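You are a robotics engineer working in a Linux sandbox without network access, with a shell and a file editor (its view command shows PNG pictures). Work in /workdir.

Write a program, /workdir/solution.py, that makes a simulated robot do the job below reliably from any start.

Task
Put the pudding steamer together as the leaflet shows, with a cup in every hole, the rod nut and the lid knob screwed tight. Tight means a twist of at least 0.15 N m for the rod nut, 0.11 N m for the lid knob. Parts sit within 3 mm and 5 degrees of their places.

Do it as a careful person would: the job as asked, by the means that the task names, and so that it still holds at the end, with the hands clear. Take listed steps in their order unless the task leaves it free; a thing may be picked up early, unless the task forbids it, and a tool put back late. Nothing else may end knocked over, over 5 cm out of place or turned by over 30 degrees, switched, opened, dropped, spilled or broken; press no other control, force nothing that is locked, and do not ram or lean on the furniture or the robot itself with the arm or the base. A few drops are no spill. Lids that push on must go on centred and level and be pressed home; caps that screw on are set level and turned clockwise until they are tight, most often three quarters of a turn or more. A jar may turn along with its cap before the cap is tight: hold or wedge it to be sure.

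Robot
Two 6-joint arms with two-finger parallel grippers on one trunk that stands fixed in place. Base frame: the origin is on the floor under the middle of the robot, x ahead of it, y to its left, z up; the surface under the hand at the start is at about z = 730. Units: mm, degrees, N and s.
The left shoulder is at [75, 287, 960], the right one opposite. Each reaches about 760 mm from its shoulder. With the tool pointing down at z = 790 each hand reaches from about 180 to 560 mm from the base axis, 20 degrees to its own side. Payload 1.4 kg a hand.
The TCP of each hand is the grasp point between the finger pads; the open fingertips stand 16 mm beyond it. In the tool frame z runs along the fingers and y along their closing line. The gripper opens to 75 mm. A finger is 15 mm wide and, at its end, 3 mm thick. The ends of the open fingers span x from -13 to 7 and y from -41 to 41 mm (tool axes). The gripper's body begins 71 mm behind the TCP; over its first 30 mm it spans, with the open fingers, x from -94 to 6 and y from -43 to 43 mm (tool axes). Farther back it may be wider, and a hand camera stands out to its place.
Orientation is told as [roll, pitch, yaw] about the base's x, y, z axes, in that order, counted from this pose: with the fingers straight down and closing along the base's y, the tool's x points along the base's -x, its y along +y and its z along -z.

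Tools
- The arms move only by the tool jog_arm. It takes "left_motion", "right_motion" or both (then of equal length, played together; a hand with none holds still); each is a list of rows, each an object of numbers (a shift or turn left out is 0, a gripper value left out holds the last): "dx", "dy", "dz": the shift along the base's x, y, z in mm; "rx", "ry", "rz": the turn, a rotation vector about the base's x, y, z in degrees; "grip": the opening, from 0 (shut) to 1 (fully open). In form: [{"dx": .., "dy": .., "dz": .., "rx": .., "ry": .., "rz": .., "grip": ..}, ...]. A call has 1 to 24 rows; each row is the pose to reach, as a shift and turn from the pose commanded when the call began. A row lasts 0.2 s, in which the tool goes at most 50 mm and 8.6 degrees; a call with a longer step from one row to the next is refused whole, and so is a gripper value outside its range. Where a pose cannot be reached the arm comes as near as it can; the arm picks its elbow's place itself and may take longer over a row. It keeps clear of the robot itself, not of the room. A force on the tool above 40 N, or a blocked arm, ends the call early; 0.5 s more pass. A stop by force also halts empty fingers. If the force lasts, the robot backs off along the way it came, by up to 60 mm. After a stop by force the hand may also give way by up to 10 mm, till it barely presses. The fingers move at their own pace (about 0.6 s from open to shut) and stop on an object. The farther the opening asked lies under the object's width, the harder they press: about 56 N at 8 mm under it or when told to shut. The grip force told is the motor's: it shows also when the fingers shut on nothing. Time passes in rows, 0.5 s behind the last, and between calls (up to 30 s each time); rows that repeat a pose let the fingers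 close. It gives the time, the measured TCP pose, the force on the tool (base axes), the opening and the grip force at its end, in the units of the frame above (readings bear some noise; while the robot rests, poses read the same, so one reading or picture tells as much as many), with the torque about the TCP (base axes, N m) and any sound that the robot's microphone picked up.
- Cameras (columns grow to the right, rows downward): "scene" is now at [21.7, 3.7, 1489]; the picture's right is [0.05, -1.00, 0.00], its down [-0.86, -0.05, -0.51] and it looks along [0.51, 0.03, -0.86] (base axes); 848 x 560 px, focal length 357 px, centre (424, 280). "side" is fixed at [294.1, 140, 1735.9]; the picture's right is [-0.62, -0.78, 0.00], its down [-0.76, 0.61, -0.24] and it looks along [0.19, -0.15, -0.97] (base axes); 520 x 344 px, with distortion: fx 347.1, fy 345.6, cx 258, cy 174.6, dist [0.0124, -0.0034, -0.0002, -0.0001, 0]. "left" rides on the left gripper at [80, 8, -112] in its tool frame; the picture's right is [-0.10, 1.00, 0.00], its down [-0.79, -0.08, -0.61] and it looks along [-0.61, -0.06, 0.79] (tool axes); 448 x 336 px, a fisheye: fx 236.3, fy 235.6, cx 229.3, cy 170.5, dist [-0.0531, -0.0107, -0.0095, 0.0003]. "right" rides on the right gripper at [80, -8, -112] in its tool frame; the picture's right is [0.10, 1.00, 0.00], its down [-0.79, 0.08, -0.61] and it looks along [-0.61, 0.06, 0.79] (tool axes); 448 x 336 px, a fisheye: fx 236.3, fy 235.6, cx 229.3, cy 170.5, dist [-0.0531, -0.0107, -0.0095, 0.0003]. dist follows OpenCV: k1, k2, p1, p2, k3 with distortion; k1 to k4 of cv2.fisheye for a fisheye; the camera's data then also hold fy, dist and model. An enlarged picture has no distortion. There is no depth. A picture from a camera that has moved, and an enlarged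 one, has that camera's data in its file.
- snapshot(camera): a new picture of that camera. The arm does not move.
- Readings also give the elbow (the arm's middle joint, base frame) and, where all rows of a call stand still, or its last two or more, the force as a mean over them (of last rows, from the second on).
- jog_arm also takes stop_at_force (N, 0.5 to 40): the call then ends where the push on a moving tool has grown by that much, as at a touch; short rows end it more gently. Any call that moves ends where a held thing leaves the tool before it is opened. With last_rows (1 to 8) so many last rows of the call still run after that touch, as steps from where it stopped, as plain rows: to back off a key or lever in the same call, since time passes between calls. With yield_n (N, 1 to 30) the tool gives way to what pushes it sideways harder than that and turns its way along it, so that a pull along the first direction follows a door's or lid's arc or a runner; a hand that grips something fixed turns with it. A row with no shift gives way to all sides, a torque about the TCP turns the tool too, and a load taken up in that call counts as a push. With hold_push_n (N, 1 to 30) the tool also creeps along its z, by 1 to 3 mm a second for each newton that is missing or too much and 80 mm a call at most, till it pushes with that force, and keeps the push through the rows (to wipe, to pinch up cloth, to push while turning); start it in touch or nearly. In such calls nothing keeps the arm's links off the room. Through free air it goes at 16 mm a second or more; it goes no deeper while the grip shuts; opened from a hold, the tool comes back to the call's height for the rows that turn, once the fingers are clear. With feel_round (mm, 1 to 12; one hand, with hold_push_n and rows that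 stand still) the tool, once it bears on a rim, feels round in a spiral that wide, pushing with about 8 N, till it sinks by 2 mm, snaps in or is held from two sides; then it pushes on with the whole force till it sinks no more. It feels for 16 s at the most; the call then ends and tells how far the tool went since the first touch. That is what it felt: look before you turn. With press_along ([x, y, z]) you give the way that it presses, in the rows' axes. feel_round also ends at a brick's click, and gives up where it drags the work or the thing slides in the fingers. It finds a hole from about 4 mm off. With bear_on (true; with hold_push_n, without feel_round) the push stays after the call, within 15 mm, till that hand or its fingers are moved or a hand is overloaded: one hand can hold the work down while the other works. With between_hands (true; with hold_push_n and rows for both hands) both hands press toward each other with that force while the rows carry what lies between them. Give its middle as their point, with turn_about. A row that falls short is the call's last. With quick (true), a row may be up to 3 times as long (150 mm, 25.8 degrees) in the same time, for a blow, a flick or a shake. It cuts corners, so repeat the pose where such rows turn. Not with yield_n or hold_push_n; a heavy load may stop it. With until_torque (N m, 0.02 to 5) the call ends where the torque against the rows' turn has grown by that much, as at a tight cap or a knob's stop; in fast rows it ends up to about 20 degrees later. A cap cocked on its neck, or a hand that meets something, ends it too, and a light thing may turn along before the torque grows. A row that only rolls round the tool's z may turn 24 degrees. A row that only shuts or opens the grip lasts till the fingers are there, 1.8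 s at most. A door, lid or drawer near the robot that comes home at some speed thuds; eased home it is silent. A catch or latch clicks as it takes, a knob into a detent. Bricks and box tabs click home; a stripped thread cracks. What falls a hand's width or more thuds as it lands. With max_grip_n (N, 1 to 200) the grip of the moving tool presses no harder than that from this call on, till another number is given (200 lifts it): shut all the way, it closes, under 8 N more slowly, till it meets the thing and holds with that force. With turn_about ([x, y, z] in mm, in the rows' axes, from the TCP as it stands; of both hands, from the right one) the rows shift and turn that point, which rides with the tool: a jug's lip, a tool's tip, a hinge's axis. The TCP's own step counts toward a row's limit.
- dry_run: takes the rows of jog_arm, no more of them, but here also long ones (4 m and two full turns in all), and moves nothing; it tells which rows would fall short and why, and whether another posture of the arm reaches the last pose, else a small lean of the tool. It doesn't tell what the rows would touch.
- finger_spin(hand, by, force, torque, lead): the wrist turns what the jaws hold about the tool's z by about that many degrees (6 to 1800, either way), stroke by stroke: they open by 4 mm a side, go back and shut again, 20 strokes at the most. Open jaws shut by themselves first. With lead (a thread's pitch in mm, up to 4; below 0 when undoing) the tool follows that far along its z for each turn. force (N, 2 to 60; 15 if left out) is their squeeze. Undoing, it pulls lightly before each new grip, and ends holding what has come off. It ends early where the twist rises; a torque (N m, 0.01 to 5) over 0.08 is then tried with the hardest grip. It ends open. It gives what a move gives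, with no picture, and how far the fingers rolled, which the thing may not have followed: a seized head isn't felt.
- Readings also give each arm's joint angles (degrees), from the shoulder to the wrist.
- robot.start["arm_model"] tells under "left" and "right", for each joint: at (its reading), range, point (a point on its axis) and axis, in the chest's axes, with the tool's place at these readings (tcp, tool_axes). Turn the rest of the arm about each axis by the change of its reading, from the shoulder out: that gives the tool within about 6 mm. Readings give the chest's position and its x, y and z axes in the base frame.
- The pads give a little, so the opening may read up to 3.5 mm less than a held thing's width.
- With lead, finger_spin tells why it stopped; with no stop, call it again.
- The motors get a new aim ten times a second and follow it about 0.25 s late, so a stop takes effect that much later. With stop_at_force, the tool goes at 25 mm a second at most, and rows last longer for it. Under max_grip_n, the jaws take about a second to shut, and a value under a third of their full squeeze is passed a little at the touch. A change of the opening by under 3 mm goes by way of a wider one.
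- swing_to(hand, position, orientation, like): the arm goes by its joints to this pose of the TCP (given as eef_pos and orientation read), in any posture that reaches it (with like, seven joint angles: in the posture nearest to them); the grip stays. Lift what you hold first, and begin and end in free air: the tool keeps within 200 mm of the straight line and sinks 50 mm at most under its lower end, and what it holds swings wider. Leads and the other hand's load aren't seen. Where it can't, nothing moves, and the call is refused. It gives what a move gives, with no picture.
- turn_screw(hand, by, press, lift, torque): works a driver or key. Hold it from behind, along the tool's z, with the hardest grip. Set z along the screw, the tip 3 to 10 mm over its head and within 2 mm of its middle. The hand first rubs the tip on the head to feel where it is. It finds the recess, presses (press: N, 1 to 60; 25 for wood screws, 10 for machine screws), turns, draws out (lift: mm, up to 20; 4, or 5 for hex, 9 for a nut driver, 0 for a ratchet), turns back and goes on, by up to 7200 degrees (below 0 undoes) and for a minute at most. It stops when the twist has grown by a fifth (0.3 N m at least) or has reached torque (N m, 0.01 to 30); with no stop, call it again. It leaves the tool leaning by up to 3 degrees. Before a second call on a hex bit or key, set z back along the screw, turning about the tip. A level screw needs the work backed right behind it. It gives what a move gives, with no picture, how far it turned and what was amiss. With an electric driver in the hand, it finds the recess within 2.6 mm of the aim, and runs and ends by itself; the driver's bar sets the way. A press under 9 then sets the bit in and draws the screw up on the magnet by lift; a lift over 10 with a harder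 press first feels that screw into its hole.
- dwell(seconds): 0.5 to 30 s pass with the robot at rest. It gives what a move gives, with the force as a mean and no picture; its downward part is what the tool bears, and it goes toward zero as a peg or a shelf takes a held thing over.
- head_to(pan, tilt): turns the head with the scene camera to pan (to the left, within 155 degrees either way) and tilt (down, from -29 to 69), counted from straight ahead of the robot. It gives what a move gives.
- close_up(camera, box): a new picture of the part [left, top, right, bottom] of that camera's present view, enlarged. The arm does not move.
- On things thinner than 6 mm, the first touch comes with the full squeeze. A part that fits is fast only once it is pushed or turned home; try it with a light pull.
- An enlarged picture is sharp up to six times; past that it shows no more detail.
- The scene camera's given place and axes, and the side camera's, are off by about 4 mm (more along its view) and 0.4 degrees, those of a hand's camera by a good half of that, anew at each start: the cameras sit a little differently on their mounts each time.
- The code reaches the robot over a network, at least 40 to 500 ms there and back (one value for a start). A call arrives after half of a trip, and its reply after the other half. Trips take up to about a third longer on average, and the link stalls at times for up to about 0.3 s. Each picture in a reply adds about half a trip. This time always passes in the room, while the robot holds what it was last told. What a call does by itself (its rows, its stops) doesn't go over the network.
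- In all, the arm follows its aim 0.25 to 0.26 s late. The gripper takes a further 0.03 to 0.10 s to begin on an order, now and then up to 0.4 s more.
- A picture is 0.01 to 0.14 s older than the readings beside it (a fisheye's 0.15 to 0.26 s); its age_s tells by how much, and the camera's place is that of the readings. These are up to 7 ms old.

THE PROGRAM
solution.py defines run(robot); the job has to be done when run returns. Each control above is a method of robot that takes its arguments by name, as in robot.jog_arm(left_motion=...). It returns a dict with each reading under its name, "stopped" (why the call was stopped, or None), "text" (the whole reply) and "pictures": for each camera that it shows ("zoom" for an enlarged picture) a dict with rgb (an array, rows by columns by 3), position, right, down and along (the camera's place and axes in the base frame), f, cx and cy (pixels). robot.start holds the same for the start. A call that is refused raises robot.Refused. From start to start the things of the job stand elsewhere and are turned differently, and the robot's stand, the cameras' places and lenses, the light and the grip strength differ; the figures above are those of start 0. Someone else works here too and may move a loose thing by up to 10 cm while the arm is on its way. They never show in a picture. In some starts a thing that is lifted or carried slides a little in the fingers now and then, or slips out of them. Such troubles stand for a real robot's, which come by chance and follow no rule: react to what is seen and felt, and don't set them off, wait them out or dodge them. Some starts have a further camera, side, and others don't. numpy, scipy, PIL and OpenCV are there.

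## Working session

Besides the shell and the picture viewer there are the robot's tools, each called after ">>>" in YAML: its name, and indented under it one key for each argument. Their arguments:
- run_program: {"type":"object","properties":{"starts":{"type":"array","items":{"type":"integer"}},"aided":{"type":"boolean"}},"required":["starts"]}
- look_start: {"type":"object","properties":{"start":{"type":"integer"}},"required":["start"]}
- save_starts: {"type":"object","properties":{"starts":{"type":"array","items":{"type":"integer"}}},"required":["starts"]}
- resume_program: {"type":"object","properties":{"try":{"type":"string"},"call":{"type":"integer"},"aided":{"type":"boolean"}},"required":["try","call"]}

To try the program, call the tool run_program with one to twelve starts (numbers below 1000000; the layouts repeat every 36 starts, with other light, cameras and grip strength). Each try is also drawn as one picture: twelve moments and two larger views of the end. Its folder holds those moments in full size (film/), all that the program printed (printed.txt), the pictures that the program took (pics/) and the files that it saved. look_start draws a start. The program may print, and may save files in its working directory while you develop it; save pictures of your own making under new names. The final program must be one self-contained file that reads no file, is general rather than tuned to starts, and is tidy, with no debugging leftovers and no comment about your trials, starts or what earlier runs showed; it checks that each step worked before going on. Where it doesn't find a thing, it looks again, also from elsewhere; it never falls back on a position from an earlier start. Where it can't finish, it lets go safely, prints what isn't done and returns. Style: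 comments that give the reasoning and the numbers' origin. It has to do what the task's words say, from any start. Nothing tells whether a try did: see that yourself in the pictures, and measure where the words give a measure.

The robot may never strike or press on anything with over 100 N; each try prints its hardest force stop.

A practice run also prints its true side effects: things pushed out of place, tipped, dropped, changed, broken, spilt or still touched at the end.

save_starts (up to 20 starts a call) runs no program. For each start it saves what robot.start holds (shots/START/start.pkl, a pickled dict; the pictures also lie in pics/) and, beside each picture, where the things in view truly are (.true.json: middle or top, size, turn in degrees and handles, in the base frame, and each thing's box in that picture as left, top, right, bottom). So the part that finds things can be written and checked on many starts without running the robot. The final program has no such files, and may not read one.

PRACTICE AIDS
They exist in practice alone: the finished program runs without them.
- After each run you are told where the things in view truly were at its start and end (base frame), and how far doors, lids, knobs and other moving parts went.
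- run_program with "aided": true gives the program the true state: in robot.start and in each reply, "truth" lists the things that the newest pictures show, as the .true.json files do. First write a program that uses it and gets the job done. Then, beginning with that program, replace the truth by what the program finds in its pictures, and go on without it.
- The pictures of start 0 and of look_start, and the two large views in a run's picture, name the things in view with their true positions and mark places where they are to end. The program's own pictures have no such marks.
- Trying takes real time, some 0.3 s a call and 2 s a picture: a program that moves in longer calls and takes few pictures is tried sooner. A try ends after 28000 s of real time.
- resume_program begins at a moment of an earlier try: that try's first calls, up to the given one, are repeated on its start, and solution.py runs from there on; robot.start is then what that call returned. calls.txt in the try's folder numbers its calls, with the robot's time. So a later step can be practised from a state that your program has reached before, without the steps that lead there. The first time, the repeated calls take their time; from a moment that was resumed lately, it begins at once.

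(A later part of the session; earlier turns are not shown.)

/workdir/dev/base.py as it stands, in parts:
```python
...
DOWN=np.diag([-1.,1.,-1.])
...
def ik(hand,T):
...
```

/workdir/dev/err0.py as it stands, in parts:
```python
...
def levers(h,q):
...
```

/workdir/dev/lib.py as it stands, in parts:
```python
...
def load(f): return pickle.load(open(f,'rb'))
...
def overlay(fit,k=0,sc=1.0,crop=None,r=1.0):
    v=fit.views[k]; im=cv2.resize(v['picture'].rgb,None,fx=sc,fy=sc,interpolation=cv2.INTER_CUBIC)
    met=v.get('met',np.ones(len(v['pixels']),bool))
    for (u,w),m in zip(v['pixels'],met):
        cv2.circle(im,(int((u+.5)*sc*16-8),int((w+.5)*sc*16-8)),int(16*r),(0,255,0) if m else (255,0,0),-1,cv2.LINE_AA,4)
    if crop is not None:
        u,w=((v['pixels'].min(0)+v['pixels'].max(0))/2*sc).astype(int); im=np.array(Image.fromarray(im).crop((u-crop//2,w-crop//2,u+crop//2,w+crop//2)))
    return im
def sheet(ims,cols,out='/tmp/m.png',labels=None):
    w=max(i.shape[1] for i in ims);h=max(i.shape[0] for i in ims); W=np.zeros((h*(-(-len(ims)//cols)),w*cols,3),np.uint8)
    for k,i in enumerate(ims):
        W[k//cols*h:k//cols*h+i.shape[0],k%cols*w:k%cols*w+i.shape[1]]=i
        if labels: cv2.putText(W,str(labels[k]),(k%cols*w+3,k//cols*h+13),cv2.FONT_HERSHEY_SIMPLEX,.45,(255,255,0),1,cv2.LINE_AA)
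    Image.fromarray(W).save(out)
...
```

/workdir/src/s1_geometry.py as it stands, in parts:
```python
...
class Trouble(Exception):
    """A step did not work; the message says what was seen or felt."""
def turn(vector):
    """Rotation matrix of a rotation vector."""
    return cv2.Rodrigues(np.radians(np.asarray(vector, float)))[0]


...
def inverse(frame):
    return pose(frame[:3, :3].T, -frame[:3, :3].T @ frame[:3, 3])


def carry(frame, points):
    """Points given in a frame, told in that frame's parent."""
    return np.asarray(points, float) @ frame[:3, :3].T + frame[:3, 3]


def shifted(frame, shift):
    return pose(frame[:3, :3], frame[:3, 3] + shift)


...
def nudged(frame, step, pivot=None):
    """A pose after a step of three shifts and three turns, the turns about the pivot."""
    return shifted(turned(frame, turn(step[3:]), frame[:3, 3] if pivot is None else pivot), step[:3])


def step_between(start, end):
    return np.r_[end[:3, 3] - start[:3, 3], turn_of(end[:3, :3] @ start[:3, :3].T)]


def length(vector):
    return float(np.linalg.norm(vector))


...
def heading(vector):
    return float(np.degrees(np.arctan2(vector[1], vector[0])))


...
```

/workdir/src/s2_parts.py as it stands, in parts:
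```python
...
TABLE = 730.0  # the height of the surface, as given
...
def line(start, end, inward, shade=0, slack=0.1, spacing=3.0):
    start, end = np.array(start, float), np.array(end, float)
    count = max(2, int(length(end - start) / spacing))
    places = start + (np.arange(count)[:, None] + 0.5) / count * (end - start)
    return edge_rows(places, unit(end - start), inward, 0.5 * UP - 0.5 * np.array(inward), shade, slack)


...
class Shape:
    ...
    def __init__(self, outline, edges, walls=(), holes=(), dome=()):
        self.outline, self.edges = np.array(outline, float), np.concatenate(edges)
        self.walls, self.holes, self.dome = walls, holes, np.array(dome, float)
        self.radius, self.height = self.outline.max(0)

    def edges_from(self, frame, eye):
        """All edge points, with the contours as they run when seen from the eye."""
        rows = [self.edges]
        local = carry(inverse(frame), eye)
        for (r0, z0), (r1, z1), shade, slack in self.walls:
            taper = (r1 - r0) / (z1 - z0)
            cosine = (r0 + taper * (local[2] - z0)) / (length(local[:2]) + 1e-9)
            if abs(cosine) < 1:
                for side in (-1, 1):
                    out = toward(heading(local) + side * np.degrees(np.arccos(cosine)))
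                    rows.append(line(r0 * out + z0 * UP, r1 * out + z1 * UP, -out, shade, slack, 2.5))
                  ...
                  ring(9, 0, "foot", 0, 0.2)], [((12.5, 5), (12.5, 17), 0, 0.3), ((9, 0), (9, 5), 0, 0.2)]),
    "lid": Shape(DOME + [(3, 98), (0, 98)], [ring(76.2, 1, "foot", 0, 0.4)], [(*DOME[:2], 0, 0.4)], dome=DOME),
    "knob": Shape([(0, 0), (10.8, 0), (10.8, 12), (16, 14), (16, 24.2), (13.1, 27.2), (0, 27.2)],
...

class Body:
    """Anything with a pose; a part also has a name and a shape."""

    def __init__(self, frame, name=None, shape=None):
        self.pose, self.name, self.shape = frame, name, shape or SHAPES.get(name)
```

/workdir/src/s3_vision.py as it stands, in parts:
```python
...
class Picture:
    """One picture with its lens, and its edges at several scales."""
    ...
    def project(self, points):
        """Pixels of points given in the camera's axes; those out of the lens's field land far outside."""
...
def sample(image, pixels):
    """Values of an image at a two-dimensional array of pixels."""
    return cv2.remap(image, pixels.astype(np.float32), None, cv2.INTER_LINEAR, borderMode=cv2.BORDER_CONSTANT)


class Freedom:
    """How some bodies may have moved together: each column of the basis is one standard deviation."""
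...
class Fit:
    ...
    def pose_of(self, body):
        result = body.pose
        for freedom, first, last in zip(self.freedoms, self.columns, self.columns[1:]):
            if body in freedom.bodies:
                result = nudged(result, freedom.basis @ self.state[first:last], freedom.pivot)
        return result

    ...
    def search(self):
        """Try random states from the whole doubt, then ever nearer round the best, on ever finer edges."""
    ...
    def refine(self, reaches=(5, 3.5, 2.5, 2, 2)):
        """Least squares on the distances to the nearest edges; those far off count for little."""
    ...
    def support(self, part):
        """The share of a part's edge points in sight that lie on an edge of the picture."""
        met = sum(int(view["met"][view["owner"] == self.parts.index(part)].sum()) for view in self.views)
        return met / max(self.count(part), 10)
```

View /tmp/m.png

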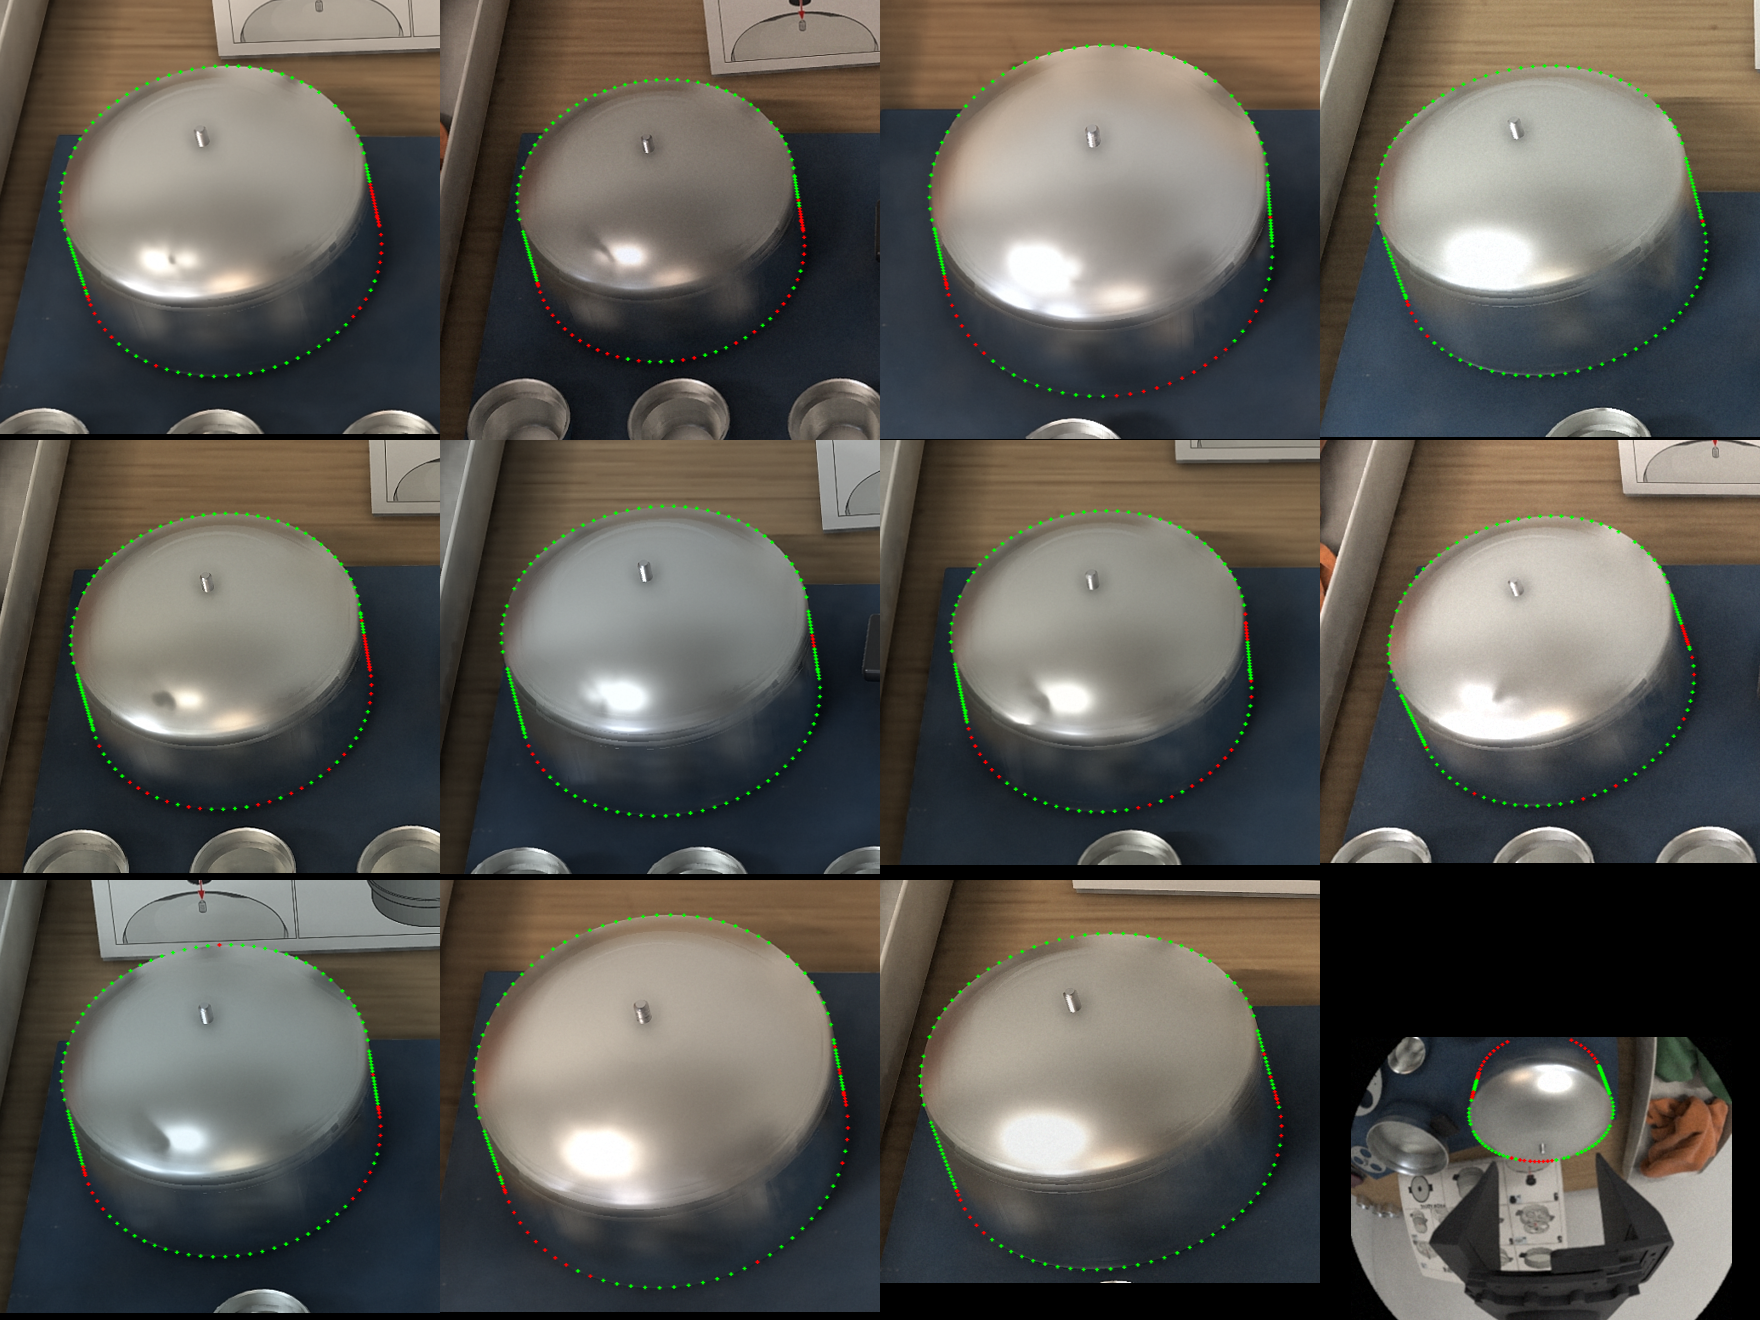

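```bash
cd /workdir/dev; sed -i 's/^DOME = .*/DOME = [(75.9, 1), (74.2, 58.9), (71.1, 65.1), (64.3, 69.8), (55.6, 74.6), (42, 80.3), (22, 85.3), (3, 87)]/; s/ring(76.2, 1, "foot"/ring(75.9, 1, "foot"/' ../src/s2_parts.py; cat > t5.py <<'EOF'
from lib import *
D='../runs/008_start6/'; ims=[]
for h in ('left','right'):
  for g in ('1','0.3'):
    d=load(D+f'f{h}{g}.pkl'); P=Picture(d); C=inverse(d['read'][h])@P.pose; w=d['width'][h]; print(h,w,C[:3].round(4).tolist())
    sc=7
    y,z=np.meshgrid(np.arange(-62,62,1/sc),np.arange(22,-30,-1/sc)); im=sample(P.rgb,P.project(carry(inverse(C),np.stack([7+0*y,y,z],-1)))); im=(255*(im/255)**.6).astype(np.uint8)
    for s in (-1,1): cv2.line(im,(int((62+s*w/2)*sc),0),(int((62+s*w/2)*sc),999),(255,0,0))
    for zz in (16,0,-20): cv2.line(im,(0,(22-zz)*sc),(9999,(22-zz)*sc),(255,255,0))
    if g=='1': ims.append(im)
    L=im[...,1].astype(float)
    for s in (-1,1):
        out=[]
        for zz in (14,12,8,4,0,-4,-8,-12,-16,-20,-28):
            row=L[(22-zz)*sc+1]; k=int((62+s*(w/2+1))*sc); 
            th=(np.median(row[k-3:k+3])+L[5,int(62*sc)+20])/2
            while 0<k<len(row)-1 and row[k]<th: k+=s
            out.append(round(s*(k/sc-62)-w/2,1))
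        col=L[:,int((62+s*(w/2+.8))*sc)]; print('   outer',s,out,'tip z',round(22-np.argmax(col<th)/sc,1))
sheet(ims,2)
# side view of the right gripper from the left camera
ims2=[]
d=load(D+'s0z0.pkl'); P=Picture(d); C=inverse(d['read']['right'])@P.pose; print(C[:3,3],d['width'])
sc=5; x,z=np.meshgrid(np.arange(-110,60,1/sc),np.arange(50,-130,-1/sc)); im=sample(P.rgb,P.project(carry(inverse(C),np.stack([x,0*x,z],-1)))); im=(255*(im/255)**.5).astype(np.uint8)
for k in range(0,180,10): cv2.line(im,(k*sc,0),(k*sc,999),(255,255,0)); cv2.line(im,(0,k*sc),(999,k*sc),(255,255,0))
sheet([np.vstack(ims),im],2)
EOF
rm -f /tmp/m.png; python3 t5.py
```

```text
left 75.1 [[-0.0992, -0.7869, -0.6091, 79.6722], [0.9951, -0.0784, -0.0608, 7.0069], [0.0001, -0.6121, 0.7908, -111.2102]]
   outer -1 [3.6, 3.2, 3.9, 4.6, 5.3, 6.0, 6.7, 7.6, 9.0, 10.7, 14.2] tip z 12.9
   outer 1 [0.9, 1.5, 2.3, 3.0, 3.6, 4.3, 5.0, 5.7, 7.2, 8.7, 12.2] tip z 12.9
left 22.9 [[-0.0995, -0.7867, -0.6093, 79.5723], [0.995, -0.0778, -0.0621, 7.1442], [0.0015, -0.6124, 0.7905, -111.0875]]
   outer -1 [1.1, 3.6, 4.1, 5.0, 5.7, 6.4, 7.1, 7.8, 9.3, 11.0, 14.3] tip z 12.3
   outer 1 [1.4, 2.0, 2.7, 3.6, 4.1, 5.0, 5.7, 6.4, 7.7, 9.3, 12.7] tip z 13.0
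right 75.1 [[0.0955, -0.7867, -0.6098, 79.2335], [0.9954, 0.0758, 0.0581, -8.1899], [0.0006, -0.6126, 0.7904, -111.6749]]
   outer -1 [5.5, 1.9, 2.6, 3.3, 4.0, 4.7, 5.5, 6.3, 7.6, 9.3, 12.7] tip z 12.6
   outer 1 [0.9, 0.9, 1.0, 1.5, 2.0, 2.7, 3.5, 4.2, 5.6, 7.2, 10.6] tip z 6.6
right 22.9 [[0.0954, -0.7869, -0.6096, 79.2845], [0.9954, 0.0761, 0.0576, -7.9852], [0.0011, -0.6123, 0.7906, -111.7485]]
   outer -1 [1.1, 3.3, 3.8, 4.6, 5.3, 6.0, 6.7, 7.6, 9.0, 10.6, 14.0] tip z 12.0
   outer 1 [1.0, 1.4, 2.0, 2.8, 3.6, 4.1, 4.8, 5.6, 7.0, 8.7, 12.0] tip z 12.1
[-12.79 277.72 -34.65] {'left': 75.1, 'right': 75.1}
```

View /tmp/m.png

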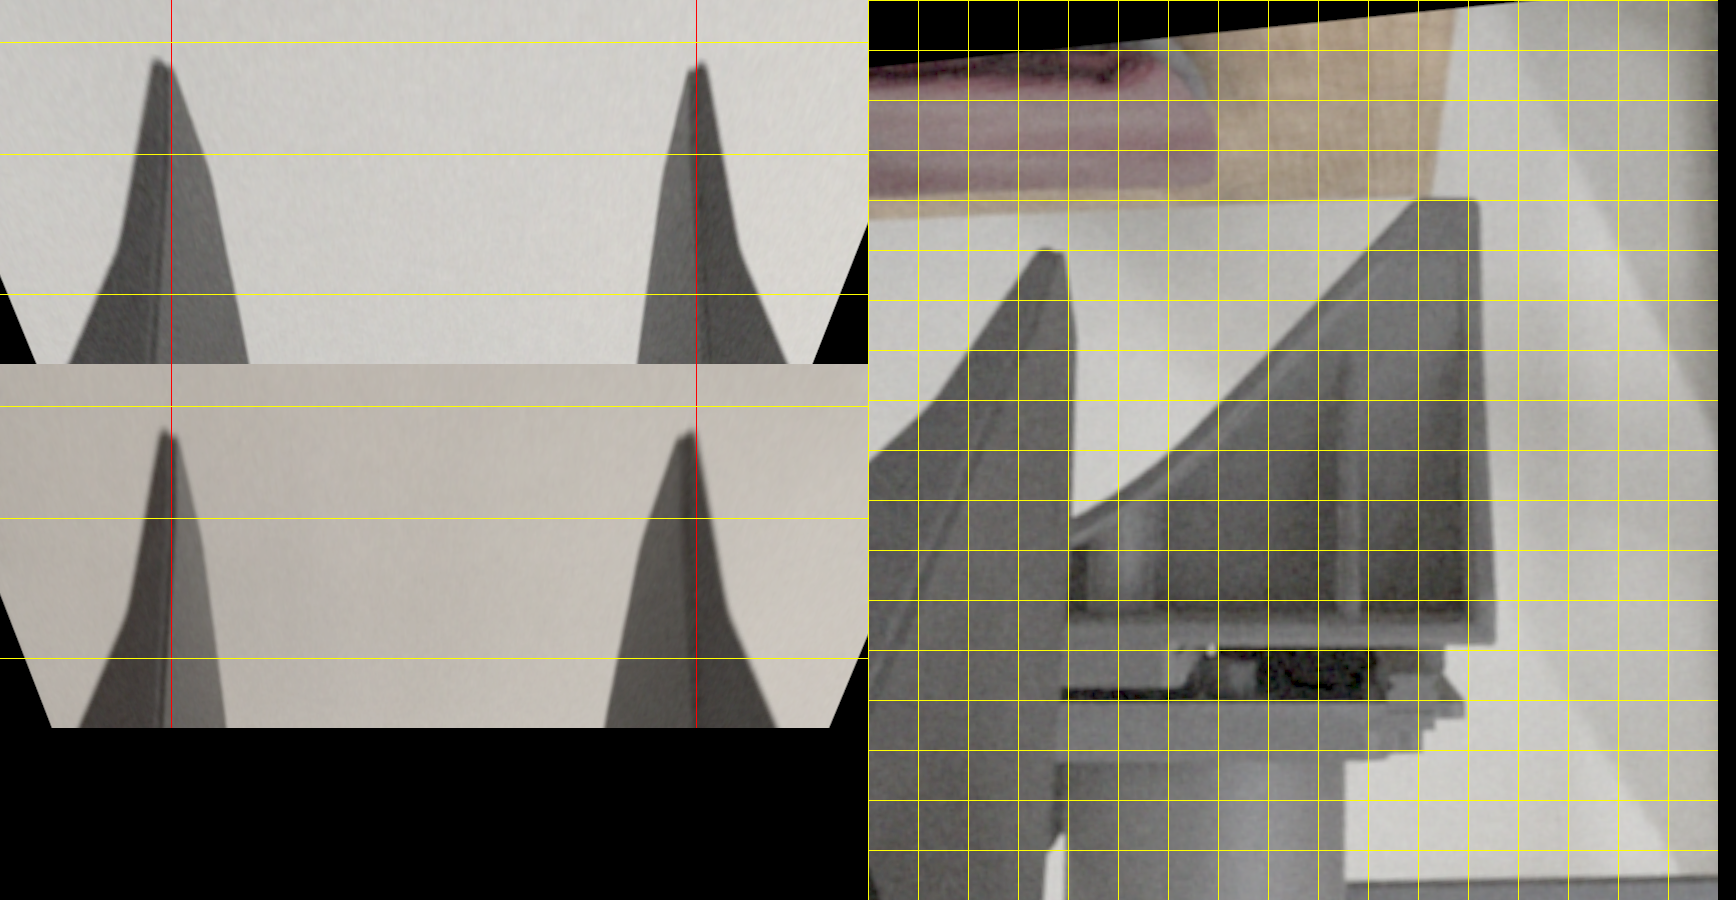

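```bash
cd /workdir/dev; ls ../runs/00[4-8]*/log.pkl; cat > t6.py <<'EOF'
from base import *
from err0 import levers
import glob
for f in sorted(glob.glob('../runs/00[4-8]*/log.pkl')):
  L=pickle.load(open(f,'rb'))
  for h in ('left','right'):
    rows=[];prev=None
    for e in L:
        if e['name']!='jog_arm' or h+'_motion' not in e['args'] or e['r']['stopped']: continue
        qc=ik(h,e['cmd'][h]); q=np.array(e['r'][h+'_joint angles'])[[0,1,3,4,5,6]]
        if prev is not None: rows.append((q-qc,qc-prev,levers(h,q)))
        prev=qc
    if len(rows)<20: continue
    E,Dq,Lv=map(np.array,zip(*rows)); out=[]
    for j in range(6):
        m=abs(Dq[:,j])>1.5
        if m.sum()<5: continue
        A=np.c_[np.ones(m.sum()),np.sign(Dq[m,j]),Lv[m,j]-Lv[m,j].mean()]; x=np.linalg.lstsq(A,E[m,j],rcond=None)[0]; out.append(f'J{j+1} {x} sd {np.std(E[m,j]-A@x):.2f}')
    print(f[8:18],h,len(rows),'\n  ','\n   '.join(out))
EOF
python3 t6.py
```

```text
../runs/004_start0/log.pkl
../runs/004_start6/log.pkl
../runs/007_start6/log.pkl
../runs/008_start6/log.pkl
004_start0 left 37 
   J1 [ 0.08 -0.12  0.  ] sd 0.18
   J2 [ 0.08 -0.36  0.06] sd 0.30
   J3 [-0.1  -0.04  0.31] sd 0.63
   J4 [-0.   -0.07  0.17] sd 0.38
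   J5 [ 0.04 -0.33 -0.47] sd 0.18
   J6 [ 0.08 -0.18  3.61] sd 0.19
004_start0 right 37 
   J1 [-0.06 -0.08  0.  ] sd 0.10
   J2 [ 0.04 -0.33 -0.01] sd 0.21
   J3 [ 0.01 -0.25 -0.48] sd 0.38
   J4 [-0.02 -0.25  0.07] sd 0.25
   J5 [-0.01 -0.25  0.02] sd 0.16
   J6 [-0.05 -0.12  3.35] sd 0.16
004_start6 left 37 
   J1 [ 0.01 -0.15  0.  ] sd 0.19
   J2 [ 0.15 -0.32  0.  ] sd 0.26
   J3 [-0.14 -0.2  -0.18] sd 0.40
   J4 [ 0.07 -0.26  0.03] sd 0.23
   J5 [-0.01 -0.3  -0.69] sd 0.17
   J6 [-0.02 -0.21  0.62] sd 0.19
004_start6 right 37 
   J1 [-0.   -0.09  0.  ] sd 0.12
   J2 [ 0.13 -0.3  -0.07] sd 0.33
   J3 [-0.12 -0.25 -0.49] sd 0.49
   J4 [ 0.02 -0.33  0.38] sd 0.38
   J5 [ 0.01 -0.24  0.07] sd 0.13
   J6 [-0.   -0.22  1.08] sd 0.13
007_start6 right 27 
   J1 [ 0.03 -0.11  0.  ] sd 0.16
   J2 [ 0.05 -0.31 -0.07] sd 0.28
   J3 [-0.01 -0.31  0.07] sd 0.42
   J4 [-0.01 -0.37 -0.37] sd 0.33
   J6 [  -0.02   -0.17 -108.59] sd 0.15
```

```bash
cd /workdir/src; python3 - <<'EOF'
s=open('s2_parts.py').read()
s=s.replace('''        self.radius, self.height = self.outline.max(0)
''','''        self.radius, self.height = self.outline.max(0)
        # A map, in mm by radius and height, of the distance to the shape with all under it filled in.
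        solid = np.zeros((200, 150), np.uint8)
        for (r0, z0), (r1, z1) in zip(self.outline, self.outline[1:]):
            cv2.fillPoly(solid, [np.int32(np.round([(r0, 50), (r0, z0 + 50), (r1, z1 + 50), (r1, 50)]))], 1)
        self.distances = cv2.distanceTransform(1 - solid, cv2.DIST_L2, 5) - cv2.distanceTransform(solid, cv2.DIST_L2, 5)

    def distance(self, points):
        """How far points (in the shape's axes) are from it; below zero inside, and true up to 50 mm."""
        radius, height = np.hypot(points[:, 0], points[:, 1]), points[:, 2]
        return self.distances[np.clip(height + 50.5, 0, 199).astype(int), np.clip(radius + 0.5, 0, 149).astype(int)]
''')
s=s.replace('''class Body:''','''class Gripper:
    """The gripper at one opening, in the tool's axes. A finger is a three-cornered plate: its edge on the
    camera's side is straight, its end 10 mm wide and 3 mm thick, and its far edge slants back at 45 degrees."""

    def __init__(self, opening):
        self.half = opening / 2

    @staticmethod
    def thickness(depth):
        return np.interp(depth, [-50, -10, 16], [24, 7.7, 2.9])

    def edges_from(self, frame, eye):
        """The fingers' outline as the hand's camera sees it; this is only used in the tool's axes."""
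        rows = []
        for side in (-1, 1):
            tip, knee, root = ([5.5, side * (self.half + self.thickness(z)), z] for z in (16, -10, -30))
            across = np.array([0, side, 0])
            rows += [line(tip, knee, -across, -1, 0.2, 1.5), line(knee, root, -across, -1, 0.3, 1.5),
                     line([5.5, side * self.half, 16], tip, -UP, -1, 0.1, 0.5),
                     line([-4.5, side * self.half, 16], [-40, side * self.half, -20], across, -1, 0.3)]
        return np.concatenate(rows)

    def hides(self, points, eye):
        """Whether a finger or the body, each grown by 1.5 mm, stands between each point and the eye."""
        blocks = [[((1, 0, 0), 7), ((0, 0, 1), 17.5), ((-1, 0, 1.1), 24), ((0, -side, 0), 1.5 - self.half),
                   ((0, side, 0.3), self.half + 9.2), ((0, 0, -1), 70)] for side in (-1, 1)]
        blocks.append([((1, 0, 0), 9), ((-1, 0, 0), 96), ((0, 1, 0), 65), ((0, -1, 0), 65), ((0, 0, 1), -56), ((0, 0, -1), 200)])
        result = np.zeros(len(points), bool)
        for block in blocks:
            normals, limits = (np.array(column, float) for column in zip(*block))
            rate = (eye - points) @ normals.T + 1e-9
            crossing = (limits - points @ normals.T) / rate
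            result |= np.where(rate < 0, crossing, 0).max(1).clip(0) < np.where(rate > 0, crossing, 1).min(1).clip(None, 1)
        return result

    def points(self):
        """Points on the fingers, the body and the camera, for keeping clear of things."""
        rim = [(5.5, z) for z in range(16, -57, -8)] + [(-4.5 - s, 16 - s) for s in range(0, 45, 5)] + [(-64, -38), (-80, -48)]
        fingers = [(x, side * (self.half + outer * self.thickness(z)), z) for x, z in rim for side in (-1, 1) for outer in (0, 1)]
        body = itertools.product((-94, -70, -45, -20, 6), (-50, -25, 0, 25, 50), (-58, -100))
        camera = itertools.product((65, 82, 99), (-22, 0, 22), (-100, -118, -136))
        return np.array(fingers + list(body) + list(camera), float)


class Body:''')
open('s2_parts.py','w').write(s)
EOF
cat > s4_arm.py <<'EOF'
# ======================================================================================
# The arms. Their readings are off by up to 10 mm and 6 degrees, so each arm learns its own
# errors from its camera, and all poses below are true ones unless they are called "read".
# ======================================================================================

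# Joint ranges and link lengths are those of robot.start["arm_model"]; its third joint never moves.
JOINT_RANGE = np.array([[-148, 173], [-88, 118], [2, 175], [-88, 88], [2, 178], [-118, 118]], float)
UPPER_ARM, FOREARM, WRIST, HAND = 264.0, np.array([245.0, 0, 60]), 74.0, np.array([44.0, 0, 166.35])
FULL_OPENING = 75.0

# What an arm's errors are made of, each with its usual size and its spread. The load is the hand's own
# weight: it bends the joints, and lays the two last ones against one side of their play.
ERROR_GROUPS = dict(zero=([0] * 6, [1.5, 1.5, 1.8, 2.0, 1.5, 2.0]), bend=([0, -0.2, 0.7, 1, 3], [0.3, 0.5, 1, 1, 3]),
                    play=([0, 0], [0.2, 0.2]), frame=([0] * 6, [4, 4, 4, 0.5, 0.5, 0.5]),
                    tool=([0] * 6, [1.2, 1.2, 1.2, 0.3, 0.3, 0.3]), local=([0] * 6, [0.9, 0.9, 0.7, 0.2, 0.2, 0.2]))
USUAL_ERRORS, ERROR_SPREAD = (np.concatenate(column).astype(float) for column in zip(*ERROR_GROUPS.values()))
LOCAL = slice(-6, None)  # what no joint error explains holds only near the posture in which it was seen


class Link:
    """The robot, with its newest readings."""

    def __init__(self, robot):
        self.robot, self.readings = robot, robot.start

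    def call(self, control, **arguments):
        try:
            reply = getattr(self.robot, control)(**arguments)
        except self.robot.Refused as refusal:
            raise Trouble(f"{control} was refused: {refusal}") from None
        if "left_eef_pos" in reply:
            self.readings = reply
        return reply

    def snapshot(self, camera):
        return self.call("snapshot", camera=camera)["pictures"][camera]

    def close_up(self, camera, box):
        return self.call("close_up", camera=camera, box=[int(edge) for edge in box])["pictures"]["zoom"]


class Arm:
    def __init__(self, link, name):
        self.link, self.name, self.side = link, name, 1 if name == "left" else -1
        self.shoulder = np.array(link.readings["chest position"]) + [60, 300 * self.side, 0]
        self.aim = self.read()  # the pose last commanded, from which a call's rows are counted
        self.sag = np.zeros(6)  # how far the arm comes to rest from its aim when it arrives from above
        self.errors, self.doubt = USUAL_ERRORS.copy(), np.diag(ERROR_SPREAD ** 2)
        self.seen_at = self.joints()
        self.mount = inverse(self.aim) @ Picture(link.readings["pictures"][name]).pose  # the camera, in the tool's axes
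        self.held = None  # the part in the fingers, with its pose in the tool's axes

    # ---- readings ----

    def reading(self, what):
        return self.link.readings[f"{self.name}_{what}"]

    def read(self):
        roll, pitch, yaw = self.reading("orientation")
        return pose(rz(yaw) @ ry(pitch) @ rx(roll) @ DOWN, self.reading("eef_pos"))

    def joints(self):
        joints = self.inverse_kinematics(self.read())
        return np.delete(self.reading("joint angles"), 2) if joints is None else joints

    def opening(self):
        return self.reading("width")

    def pose(self):
        return self.true_pose(self.joints())

    # ---- kinematics ----

    def chain(self, joints):
        """The tool's pose, and for joints 2 to 6 a point on the axis and the axis."""
        swivel = rz(-self.side * joints[0])
        forward = swivel @ ry(joints[1:4].sum() - 180)
        second = self.shoulder + 20 * swivel[:, 0]
        elbow = second + swivel @ ry(joints[1]) @ (UPPER_ARM * UP)
        fourth = elbow + swivel @ ry(joints[1] + joints[2] - 90) @ FOREARM
        wrist = fourth - WRIST * forward[:, 2]
        axes = forward @ rx(self.side * (joints[4] - 90)) @ rz(self.side * joints[5]) @ DOWN
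        return (pose(axes, wrist + axes @ HAND), np.array([second, elbow, fourth, wrist, wrist]),
                np.array([swivel[:, 1]] * 3 + [self.side * forward[:, 0], -self.side * axes[:, 2]]))

    def inverse_kinematics(self, read):
        wrist = read[:3, 3] - read[:3, :3] @ HAND - self.shoulder
        swivel = heading(wrist)
        rest = rz(-swivel) @ read[:3, :3] @ DOWN
        pitch = np.arctan2(rest[0, 2], rest[2, 2])
        out, up = length(wrist[:2]) - 20 + WRIST * np.sin(pitch), wrist[2] + WRIST * np.cos(pitch)
        forearm = length(FOREARM)
        cosine = (out ** 2 + up ** 2 - UPPER_ARM ** 2 - forearm ** 2) / (2 * UPPER_ARM * forearm)
        if abs(cosine) >= 1:
            return None
        bend = np.arccos(cosine)
        second = np.degrees(np.arctan2(out, up) - np.arctan2(forearm * np.sin(bend), UPPER_ARM + forearm * cosine))
        third = np.degrees(bend + np.arctan2(FOREARM[2], FOREARM[0]))
        return np.array([-self.side * swivel, second, third, np.degrees(pitch) + 180 - second - third,
                         90 - self.side * np.degrees(np.arcsin(rest[1, 2])), self.side * heading(rest[1, 1::-1])])

    def true_pose(self, joints, errors=None):
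        if errors is None:
            errors = self.errors.copy()
            errors[LOCAL] *= self.nearness(joints)
        zero, bend, play, frame, tool, local = np.split(errors, [6, 11, 13, 19, 25])
        read, points, axes = self.chain(joints)
        # The weights (N) of upper arm, forearm, wrist and hand are rough: only the course of the load matters.
        weights, places = np.array([10, 9, 4.5, 10]), np.r_[(points[:3] + points[1:4]) / 2, [carry(read, [-39, 0, -96])]]
        levers = places[None] - points[:, None]
        borne = weights * (np.arange(4) >= np.array([0, 1, 2, 3, 3])[:, None])
        load = (borne * (levers[..., 0] * axes[:, None, 1] - levers[..., 1] * axes[:, None, 0])).sum(1) / 1000
        bent = joints + zero + np.r_[0, bend * load] + np.r_[0, 0, 0, 0, play * np.tanh(load[3:] / [0.05, 0.01])]
        result = self.chain(bent)[0] @ pose(turn(tool[3:]), tool[:3])
        return nudged(nudged(result, frame, np.array([450, 0, TABLE + 100])), local)

    def nearness(self, joints):
        return np.exp(-(length(joints - self.seen_at) / 35) ** 2)

    def joints_for(self, goal, margin=0.0):
        """The joint readings that put the tool truly at the goal; None if it is out of reach."""
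        read = goal
        for _ in range(3):
            joints = self.inverse_kinematics(read)
            if joints is None:
                return None
            read = goal @ inverse(self.true_pose(joints)) @ read
        joints = self.inverse_kinematics(read)
        if joints is None or (abs(joints - JOINT_RANGE.mean(1)) > np.ptp(JOINT_RANGE, axis=1) / 2 - margin).any():
            return None
        # The elbow is straight at 14 degrees; near there the hand can hardly be steered.
        return joints if joints[2] > 20 + 3 * margin else None

    def reaches(self, *goals, margin=4.0):
        return all(self.joints_for(goal, margin) is not None for goal in goals)

    # ---- learning the errors ----

    def expect(self):
        """The tool's pose now, its covariance, and how it depends on the errors."""
        joints = self.joints()
        fade = np.ones(len(self.errors))
        fade[LOCAL] = 0.9 * self.nearness(joints)
        self.errors = self.errors * fade
        self.doubt = self.doubt * np.outer(fade, fade) + np.diag((1 - fade ** 2) * ERROR_SPREAD ** 2)
        self.seen_at = joints
        now = self.true_pose(joints, self.errors)
        slopes = np.array([step_between(now, self.true_pose(joints, self.errors + 0.05 * change)) / 0.05
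                           for change in np.eye(len(self.errors))]).T
        return now, slopes @ self.doubt @ slopes.T, slopes

    def learn(self, slopes, before, step, after):
        """Take in that the tool was seen a step from where it was expected, and its covariance shrank."""
        gain = self.doubt @ slopes.T @ np.linalg.inv(before)
        self.errors = self.errors + gain @ step
        self.doubt = self.doubt - gain @ (before - after) @ gain.T

    # ---- moving ----

    def send(self, aims, grip=None, **options):
        """Command these read poses, one a row. Returns the last reply."""
        for first in range(0, len(aims), 24):
            rows = [dict(zip(("dx", "dy", "dz", "rx", "ry", "rz"), step_between(self.aim, aim).tolist()))
                    for aim in aims[first:first + 24]]
            if grip is not None:
                rows[0]["grip"] = float(np.clip(grip / FULL_OPENING, 0, 1))
            reply = self.link.call("jog_arm", **{f"{self.name}_motion": rows}, **options)
            self.aim = aims[first + len(rows) - 1]
            if reply["stopped"]:
                self.aim = nudged(self.read(), -self.sag)
                break
        return reply

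    def follow(self, postures, pace=35.0, grip=None, **options):
        """Go by the joints through these postures, at most pace mm and 7.5 degrees a row."""
        aims, start = [], self.inverse_kinematics(nudged(self.aim, self.sag))
        start, last = self.joints() if start is None else start, self.aim
        for end in postures:
            for count in itertools.count(1):
                leg = [nudged(self.chain(start + (end - start) * (k + 1) / count)[0], -self.sag) for k in range(count)]
                steps = np.array([step_between(a, b) for a, b in zip([last] + leg, leg)])[count > 12:]
                if np.linalg.norm(steps[:, :3], axis=1).max() < pace and np.linalg.norm(steps[:, 3:], axis=1).max() < 7.5:
                    break
            aims, start, last = aims + leg, end, leg[-1]
        return self.send(aims + [last], grip, **options)  # the last pose twice, to be at rest for a picture

    def postures(self, goals):
        postures = [self.joints_for(goal) for goal in goals]
        if any(joints is None for joints in postures):
            raise Trouble(f"the {self.name} arm cannot reach {np.round(goals[-1][:3, 3])}")
        return postures

    def straight(self, start, goal):
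        step = step_between(start, goal)
        count = 1 + int(max(length(step[:3]) / 15, length(step[3:]) / 7))
        return [nudged(start, step * (k + 1) / count) for k in range(count)]

    def slide(self, goal, pace=15.0, grip=None, **options):
        """Go to the goal along a straight line."""
        start = self.inverse_kinematics(nudged(self.aim, self.sag))
        start = self.pose() if start is None else self.true_pose(start)
        return self.follow(self.postures(self.straight(start, goal)), pace, grip, **options)

    def come_down(self, goal, rise=12.0):
        """Arrive at the goal from above, so that friction holds each joint back on a known side."""
        end, above = self.postures([goal, shifted(goal, rise * UP)])
        way = above - end
        # Joints that a descent hardly moves get a run-up too, of about twice their dead band.
        way = np.where(way < -0.1, -1, 1) * np.maximum(abs(way), [0.5, 1.2, 1.2, 1.2, 1.0, 0.8])
        return [end + way, end + way, end + way / 2, end]

    def land(self, goal, tolerance=1.5, tries=4, point=(0, 0, 0)):
        """Bring a point of the tool to rest at its goal in free air. Returns by how far it missed, sideways."""
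        for _ in range(tries):
            self.follow(self.come_down(goal), 7.0)
            miss = step_between(goal, self.pose())
            self.sag = self.sag + miss * (1.0 if length(miss[:3]) > 2.5 else 0.7)
            gap = carry(self.pose(), point) - carry(goal, point)
            if length(gap[:2]) < tolerance and abs(gap[2]) < 2 * tolerance:
                break
        return length(gap[:2])

    def grip(self, opening, force=200.0):
        return self.send([self.aim], opening, max_grip_n=force)


EOF
cd ../dev; cat > t7.py <<'EOF'
from lib import *
import base
class R: pass
def fake(start):
    r=R(); r.start=start; return Link(r)
res={'left':[],'right':[]}; ims=[]
for n in range(20):
    s=load(f'../shots/{n}/start.pkl'); L=fake(s)
    for h in res:
        a=Arm(L,h); P=Picture(s['pictures'][h]); g=Body(np.eye(4),shape=Gripper(a.opening())); g.shape.hides=lambda p,e:np.zeros(len(p),bool); cam=Body(a.mount)
        f=Fit([P],cam,[g],[Freedom([cam],[3,3,3,.3,.3,.3])]).search().refine()
        d=(a.mount@inverse(f.pose_of(cam)))[:3,3]; res[h].append(np.r_[d,a.mount[:3,3],f.support(g)])
        if n<2: ims.append(overlay(f,0,3,520))
for h in res: r=np.array(res[h]); print(h,r.mean(0),r.std(0))
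sheet(ims,4)
q=a.joints(); print(q,a.reading('joint angles'),step_between(a.chain(q)[0],a.read()))
t=time.time(); [a.joints_for(a.read()) for _ in range(100)]; print((time.time()-t)*10,'ms'); t=time.time(); a.expect(); print(time.time()-t)
from err0 import levers
# replay the calibration data through the filter
for run in ('004_start0','004_start6'):
  B=load('bundle.pkl')[run.endswith('6')]; D=f'../runs/{run}/'
  for h in res:
    s=load(f'../shots/{run[-1]}/start.pkl'); L=fake(s); a=Arm(L,h); out=[]
    d=load('../runs/008_start6/f%s1.pkl'%h) if run[-1]=='6' else dict(s['pictures'][h]); P=Picture(d); g=Body(np.eye(4),shape=Gripper(75.1)); g.shape.hides=lambda p,e:np.zeros(len(p),bool); cam=Body(a.mount)
    f=Fit([P],cam,[g],[Freedom([cam],[3,3,3,.3,.3,.3])]).search().refine(); print(step_between(a.mount,f.pose_of(cam)),f.support(g)); a.mount=f.pose_of(cam)
    for fs,C in B[1]:
        d=load(fs[0])
        if 'fisheye'!=d.get('model') or not fs[0].split('/')[-1].startswith(h): continue
        q=base.ik(h,d['read'][h]); a.joints=lambda q=q:q
        now,cov,sl=a.expect(); st=step_between(now,C@inverse(a.mount)); Rm=np.diag([.3,.3,.3,.05,.05,.05])**2; K=cov@np.linalg.inv(cov+Rm)
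        out.append(np.r_[st,np.sqrt(st@np.linalg.solve(cov+Rm,st)/6)]); a.learn(sl,cov,K@st,cov-K@cov)
    out=np.array(out); print(run,h,out[0],out[1],'\n  rms 3..',np.sqrt((out[3:]**2).mean(0)),a.errors.round(1)[:25])
EOF
rm -f /tmp/m.png; python3 t7.py
```

```text
left [   0.96   -0.04   -1.51   79.49    7.68 -111.53    0.78] [2.16 1.55 2.5  1.04 0.7  0.16 0.04]
right [  -0.28    0.49   -1.11   79.53   -7.84 -112.08    0.77] [1.66 1.2  1.91 0.39 0.22 0.12 0.04]
[13.17  9.93 85.41 84.81 89.76 13.17] [13.2, 9.9, 0.0, 85.4, 84.9, 89.7, 13.2] [-0.  0.  0.  0.  0.  0.]
0.657198429107666 ms
0.005841970443725586
[-0.7  -0.71  1.18  0.02 -0.01 -0.06] 0.75
004_start0 left [-7.98  0.25 -0.38  0.19 -1.06  1.88  0.73] [-1.3  -1.44 -5.16  0.6   0.35 -0.29  0.68] 
  rms 3.. [0.73 0.74 0.6  0.16 0.2  0.15 0.7 ] [ 0.4 -0.5  0.6 -1.   1.2  1.6  0.  -0.1  0.6  1.2  2.3  0.  -0.  -3.4  1.1  1.3 -0.1 -0.8  0.1 -0.9 -0.3 -1.4 -0.1  0.1 -0. ]
[-0.51 -2.3   1.34 -0.07 -0.08  0.21] 0.7692307692307693
004_start0 right [-4.64 -0.48 -4.17 -0.65  0.64 -1.43  0.41] [-1.56  0.18 -0.91  0.07 -0.19 -0.37  0.65] 
  rms 3.. [0.62 0.92 0.73 0.16 0.16 0.2  0.7 ] [ 0.1 -0.4  1.4 -0.4  0.4  1.7  0.1 -0.2  0.6  1.1  3.2  0.  -0.   0.7  0.4  3.3 -0.2 -0.9 -0.   0.5  0.4 -0.9  0.   0.1  0. ]
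[ 1.19  0.7   1.14  0.12 -0.07 -0.11] 0.8461538461538461
004_start6 left [-6.3   2.17 -7.34  0.39  1.65  1.41  0.33] [ 0.76  2.68  0.26  0.54  0.34 -0.08  0.61] 
  rms 3.. [0.89 1.06 0.89 0.23 0.25 0.16 0.93] [-0.3 -0.2  1.4  1.3  0.6  1.2  0.  -0.2  0.8  1.   1.5  0.1 -0.1  5.8 -1.7 -0.4  0.1 -0.8 -0.2 -0.7 -0.5 -1.  -0.1  0.3 -0. ]
[ 2.52  0.12 -1.97  0.03 -0.09 -0.03] 0.8461538461538461
004_start6 right [  0.21 -10.28 -10.43  -3.19   1.44   3.49   1.02] [-0.63  1.42 -1.22 -0.35  0.6  -0.11  0.77] 
  rms 3.. [3.06 2.51 5.52 0.69 0.92 0.14 3.2 ] [ -0.9  -1.8   3.1   5.2  -1.2  -4.4   0.2  -1.1   2.    1.4   3.7   0.    0.   12.2   8.5 -11.3   0.2  -0.9   0.2   1.3  -2.7  -1.9   0.7   0.    0. ]
```

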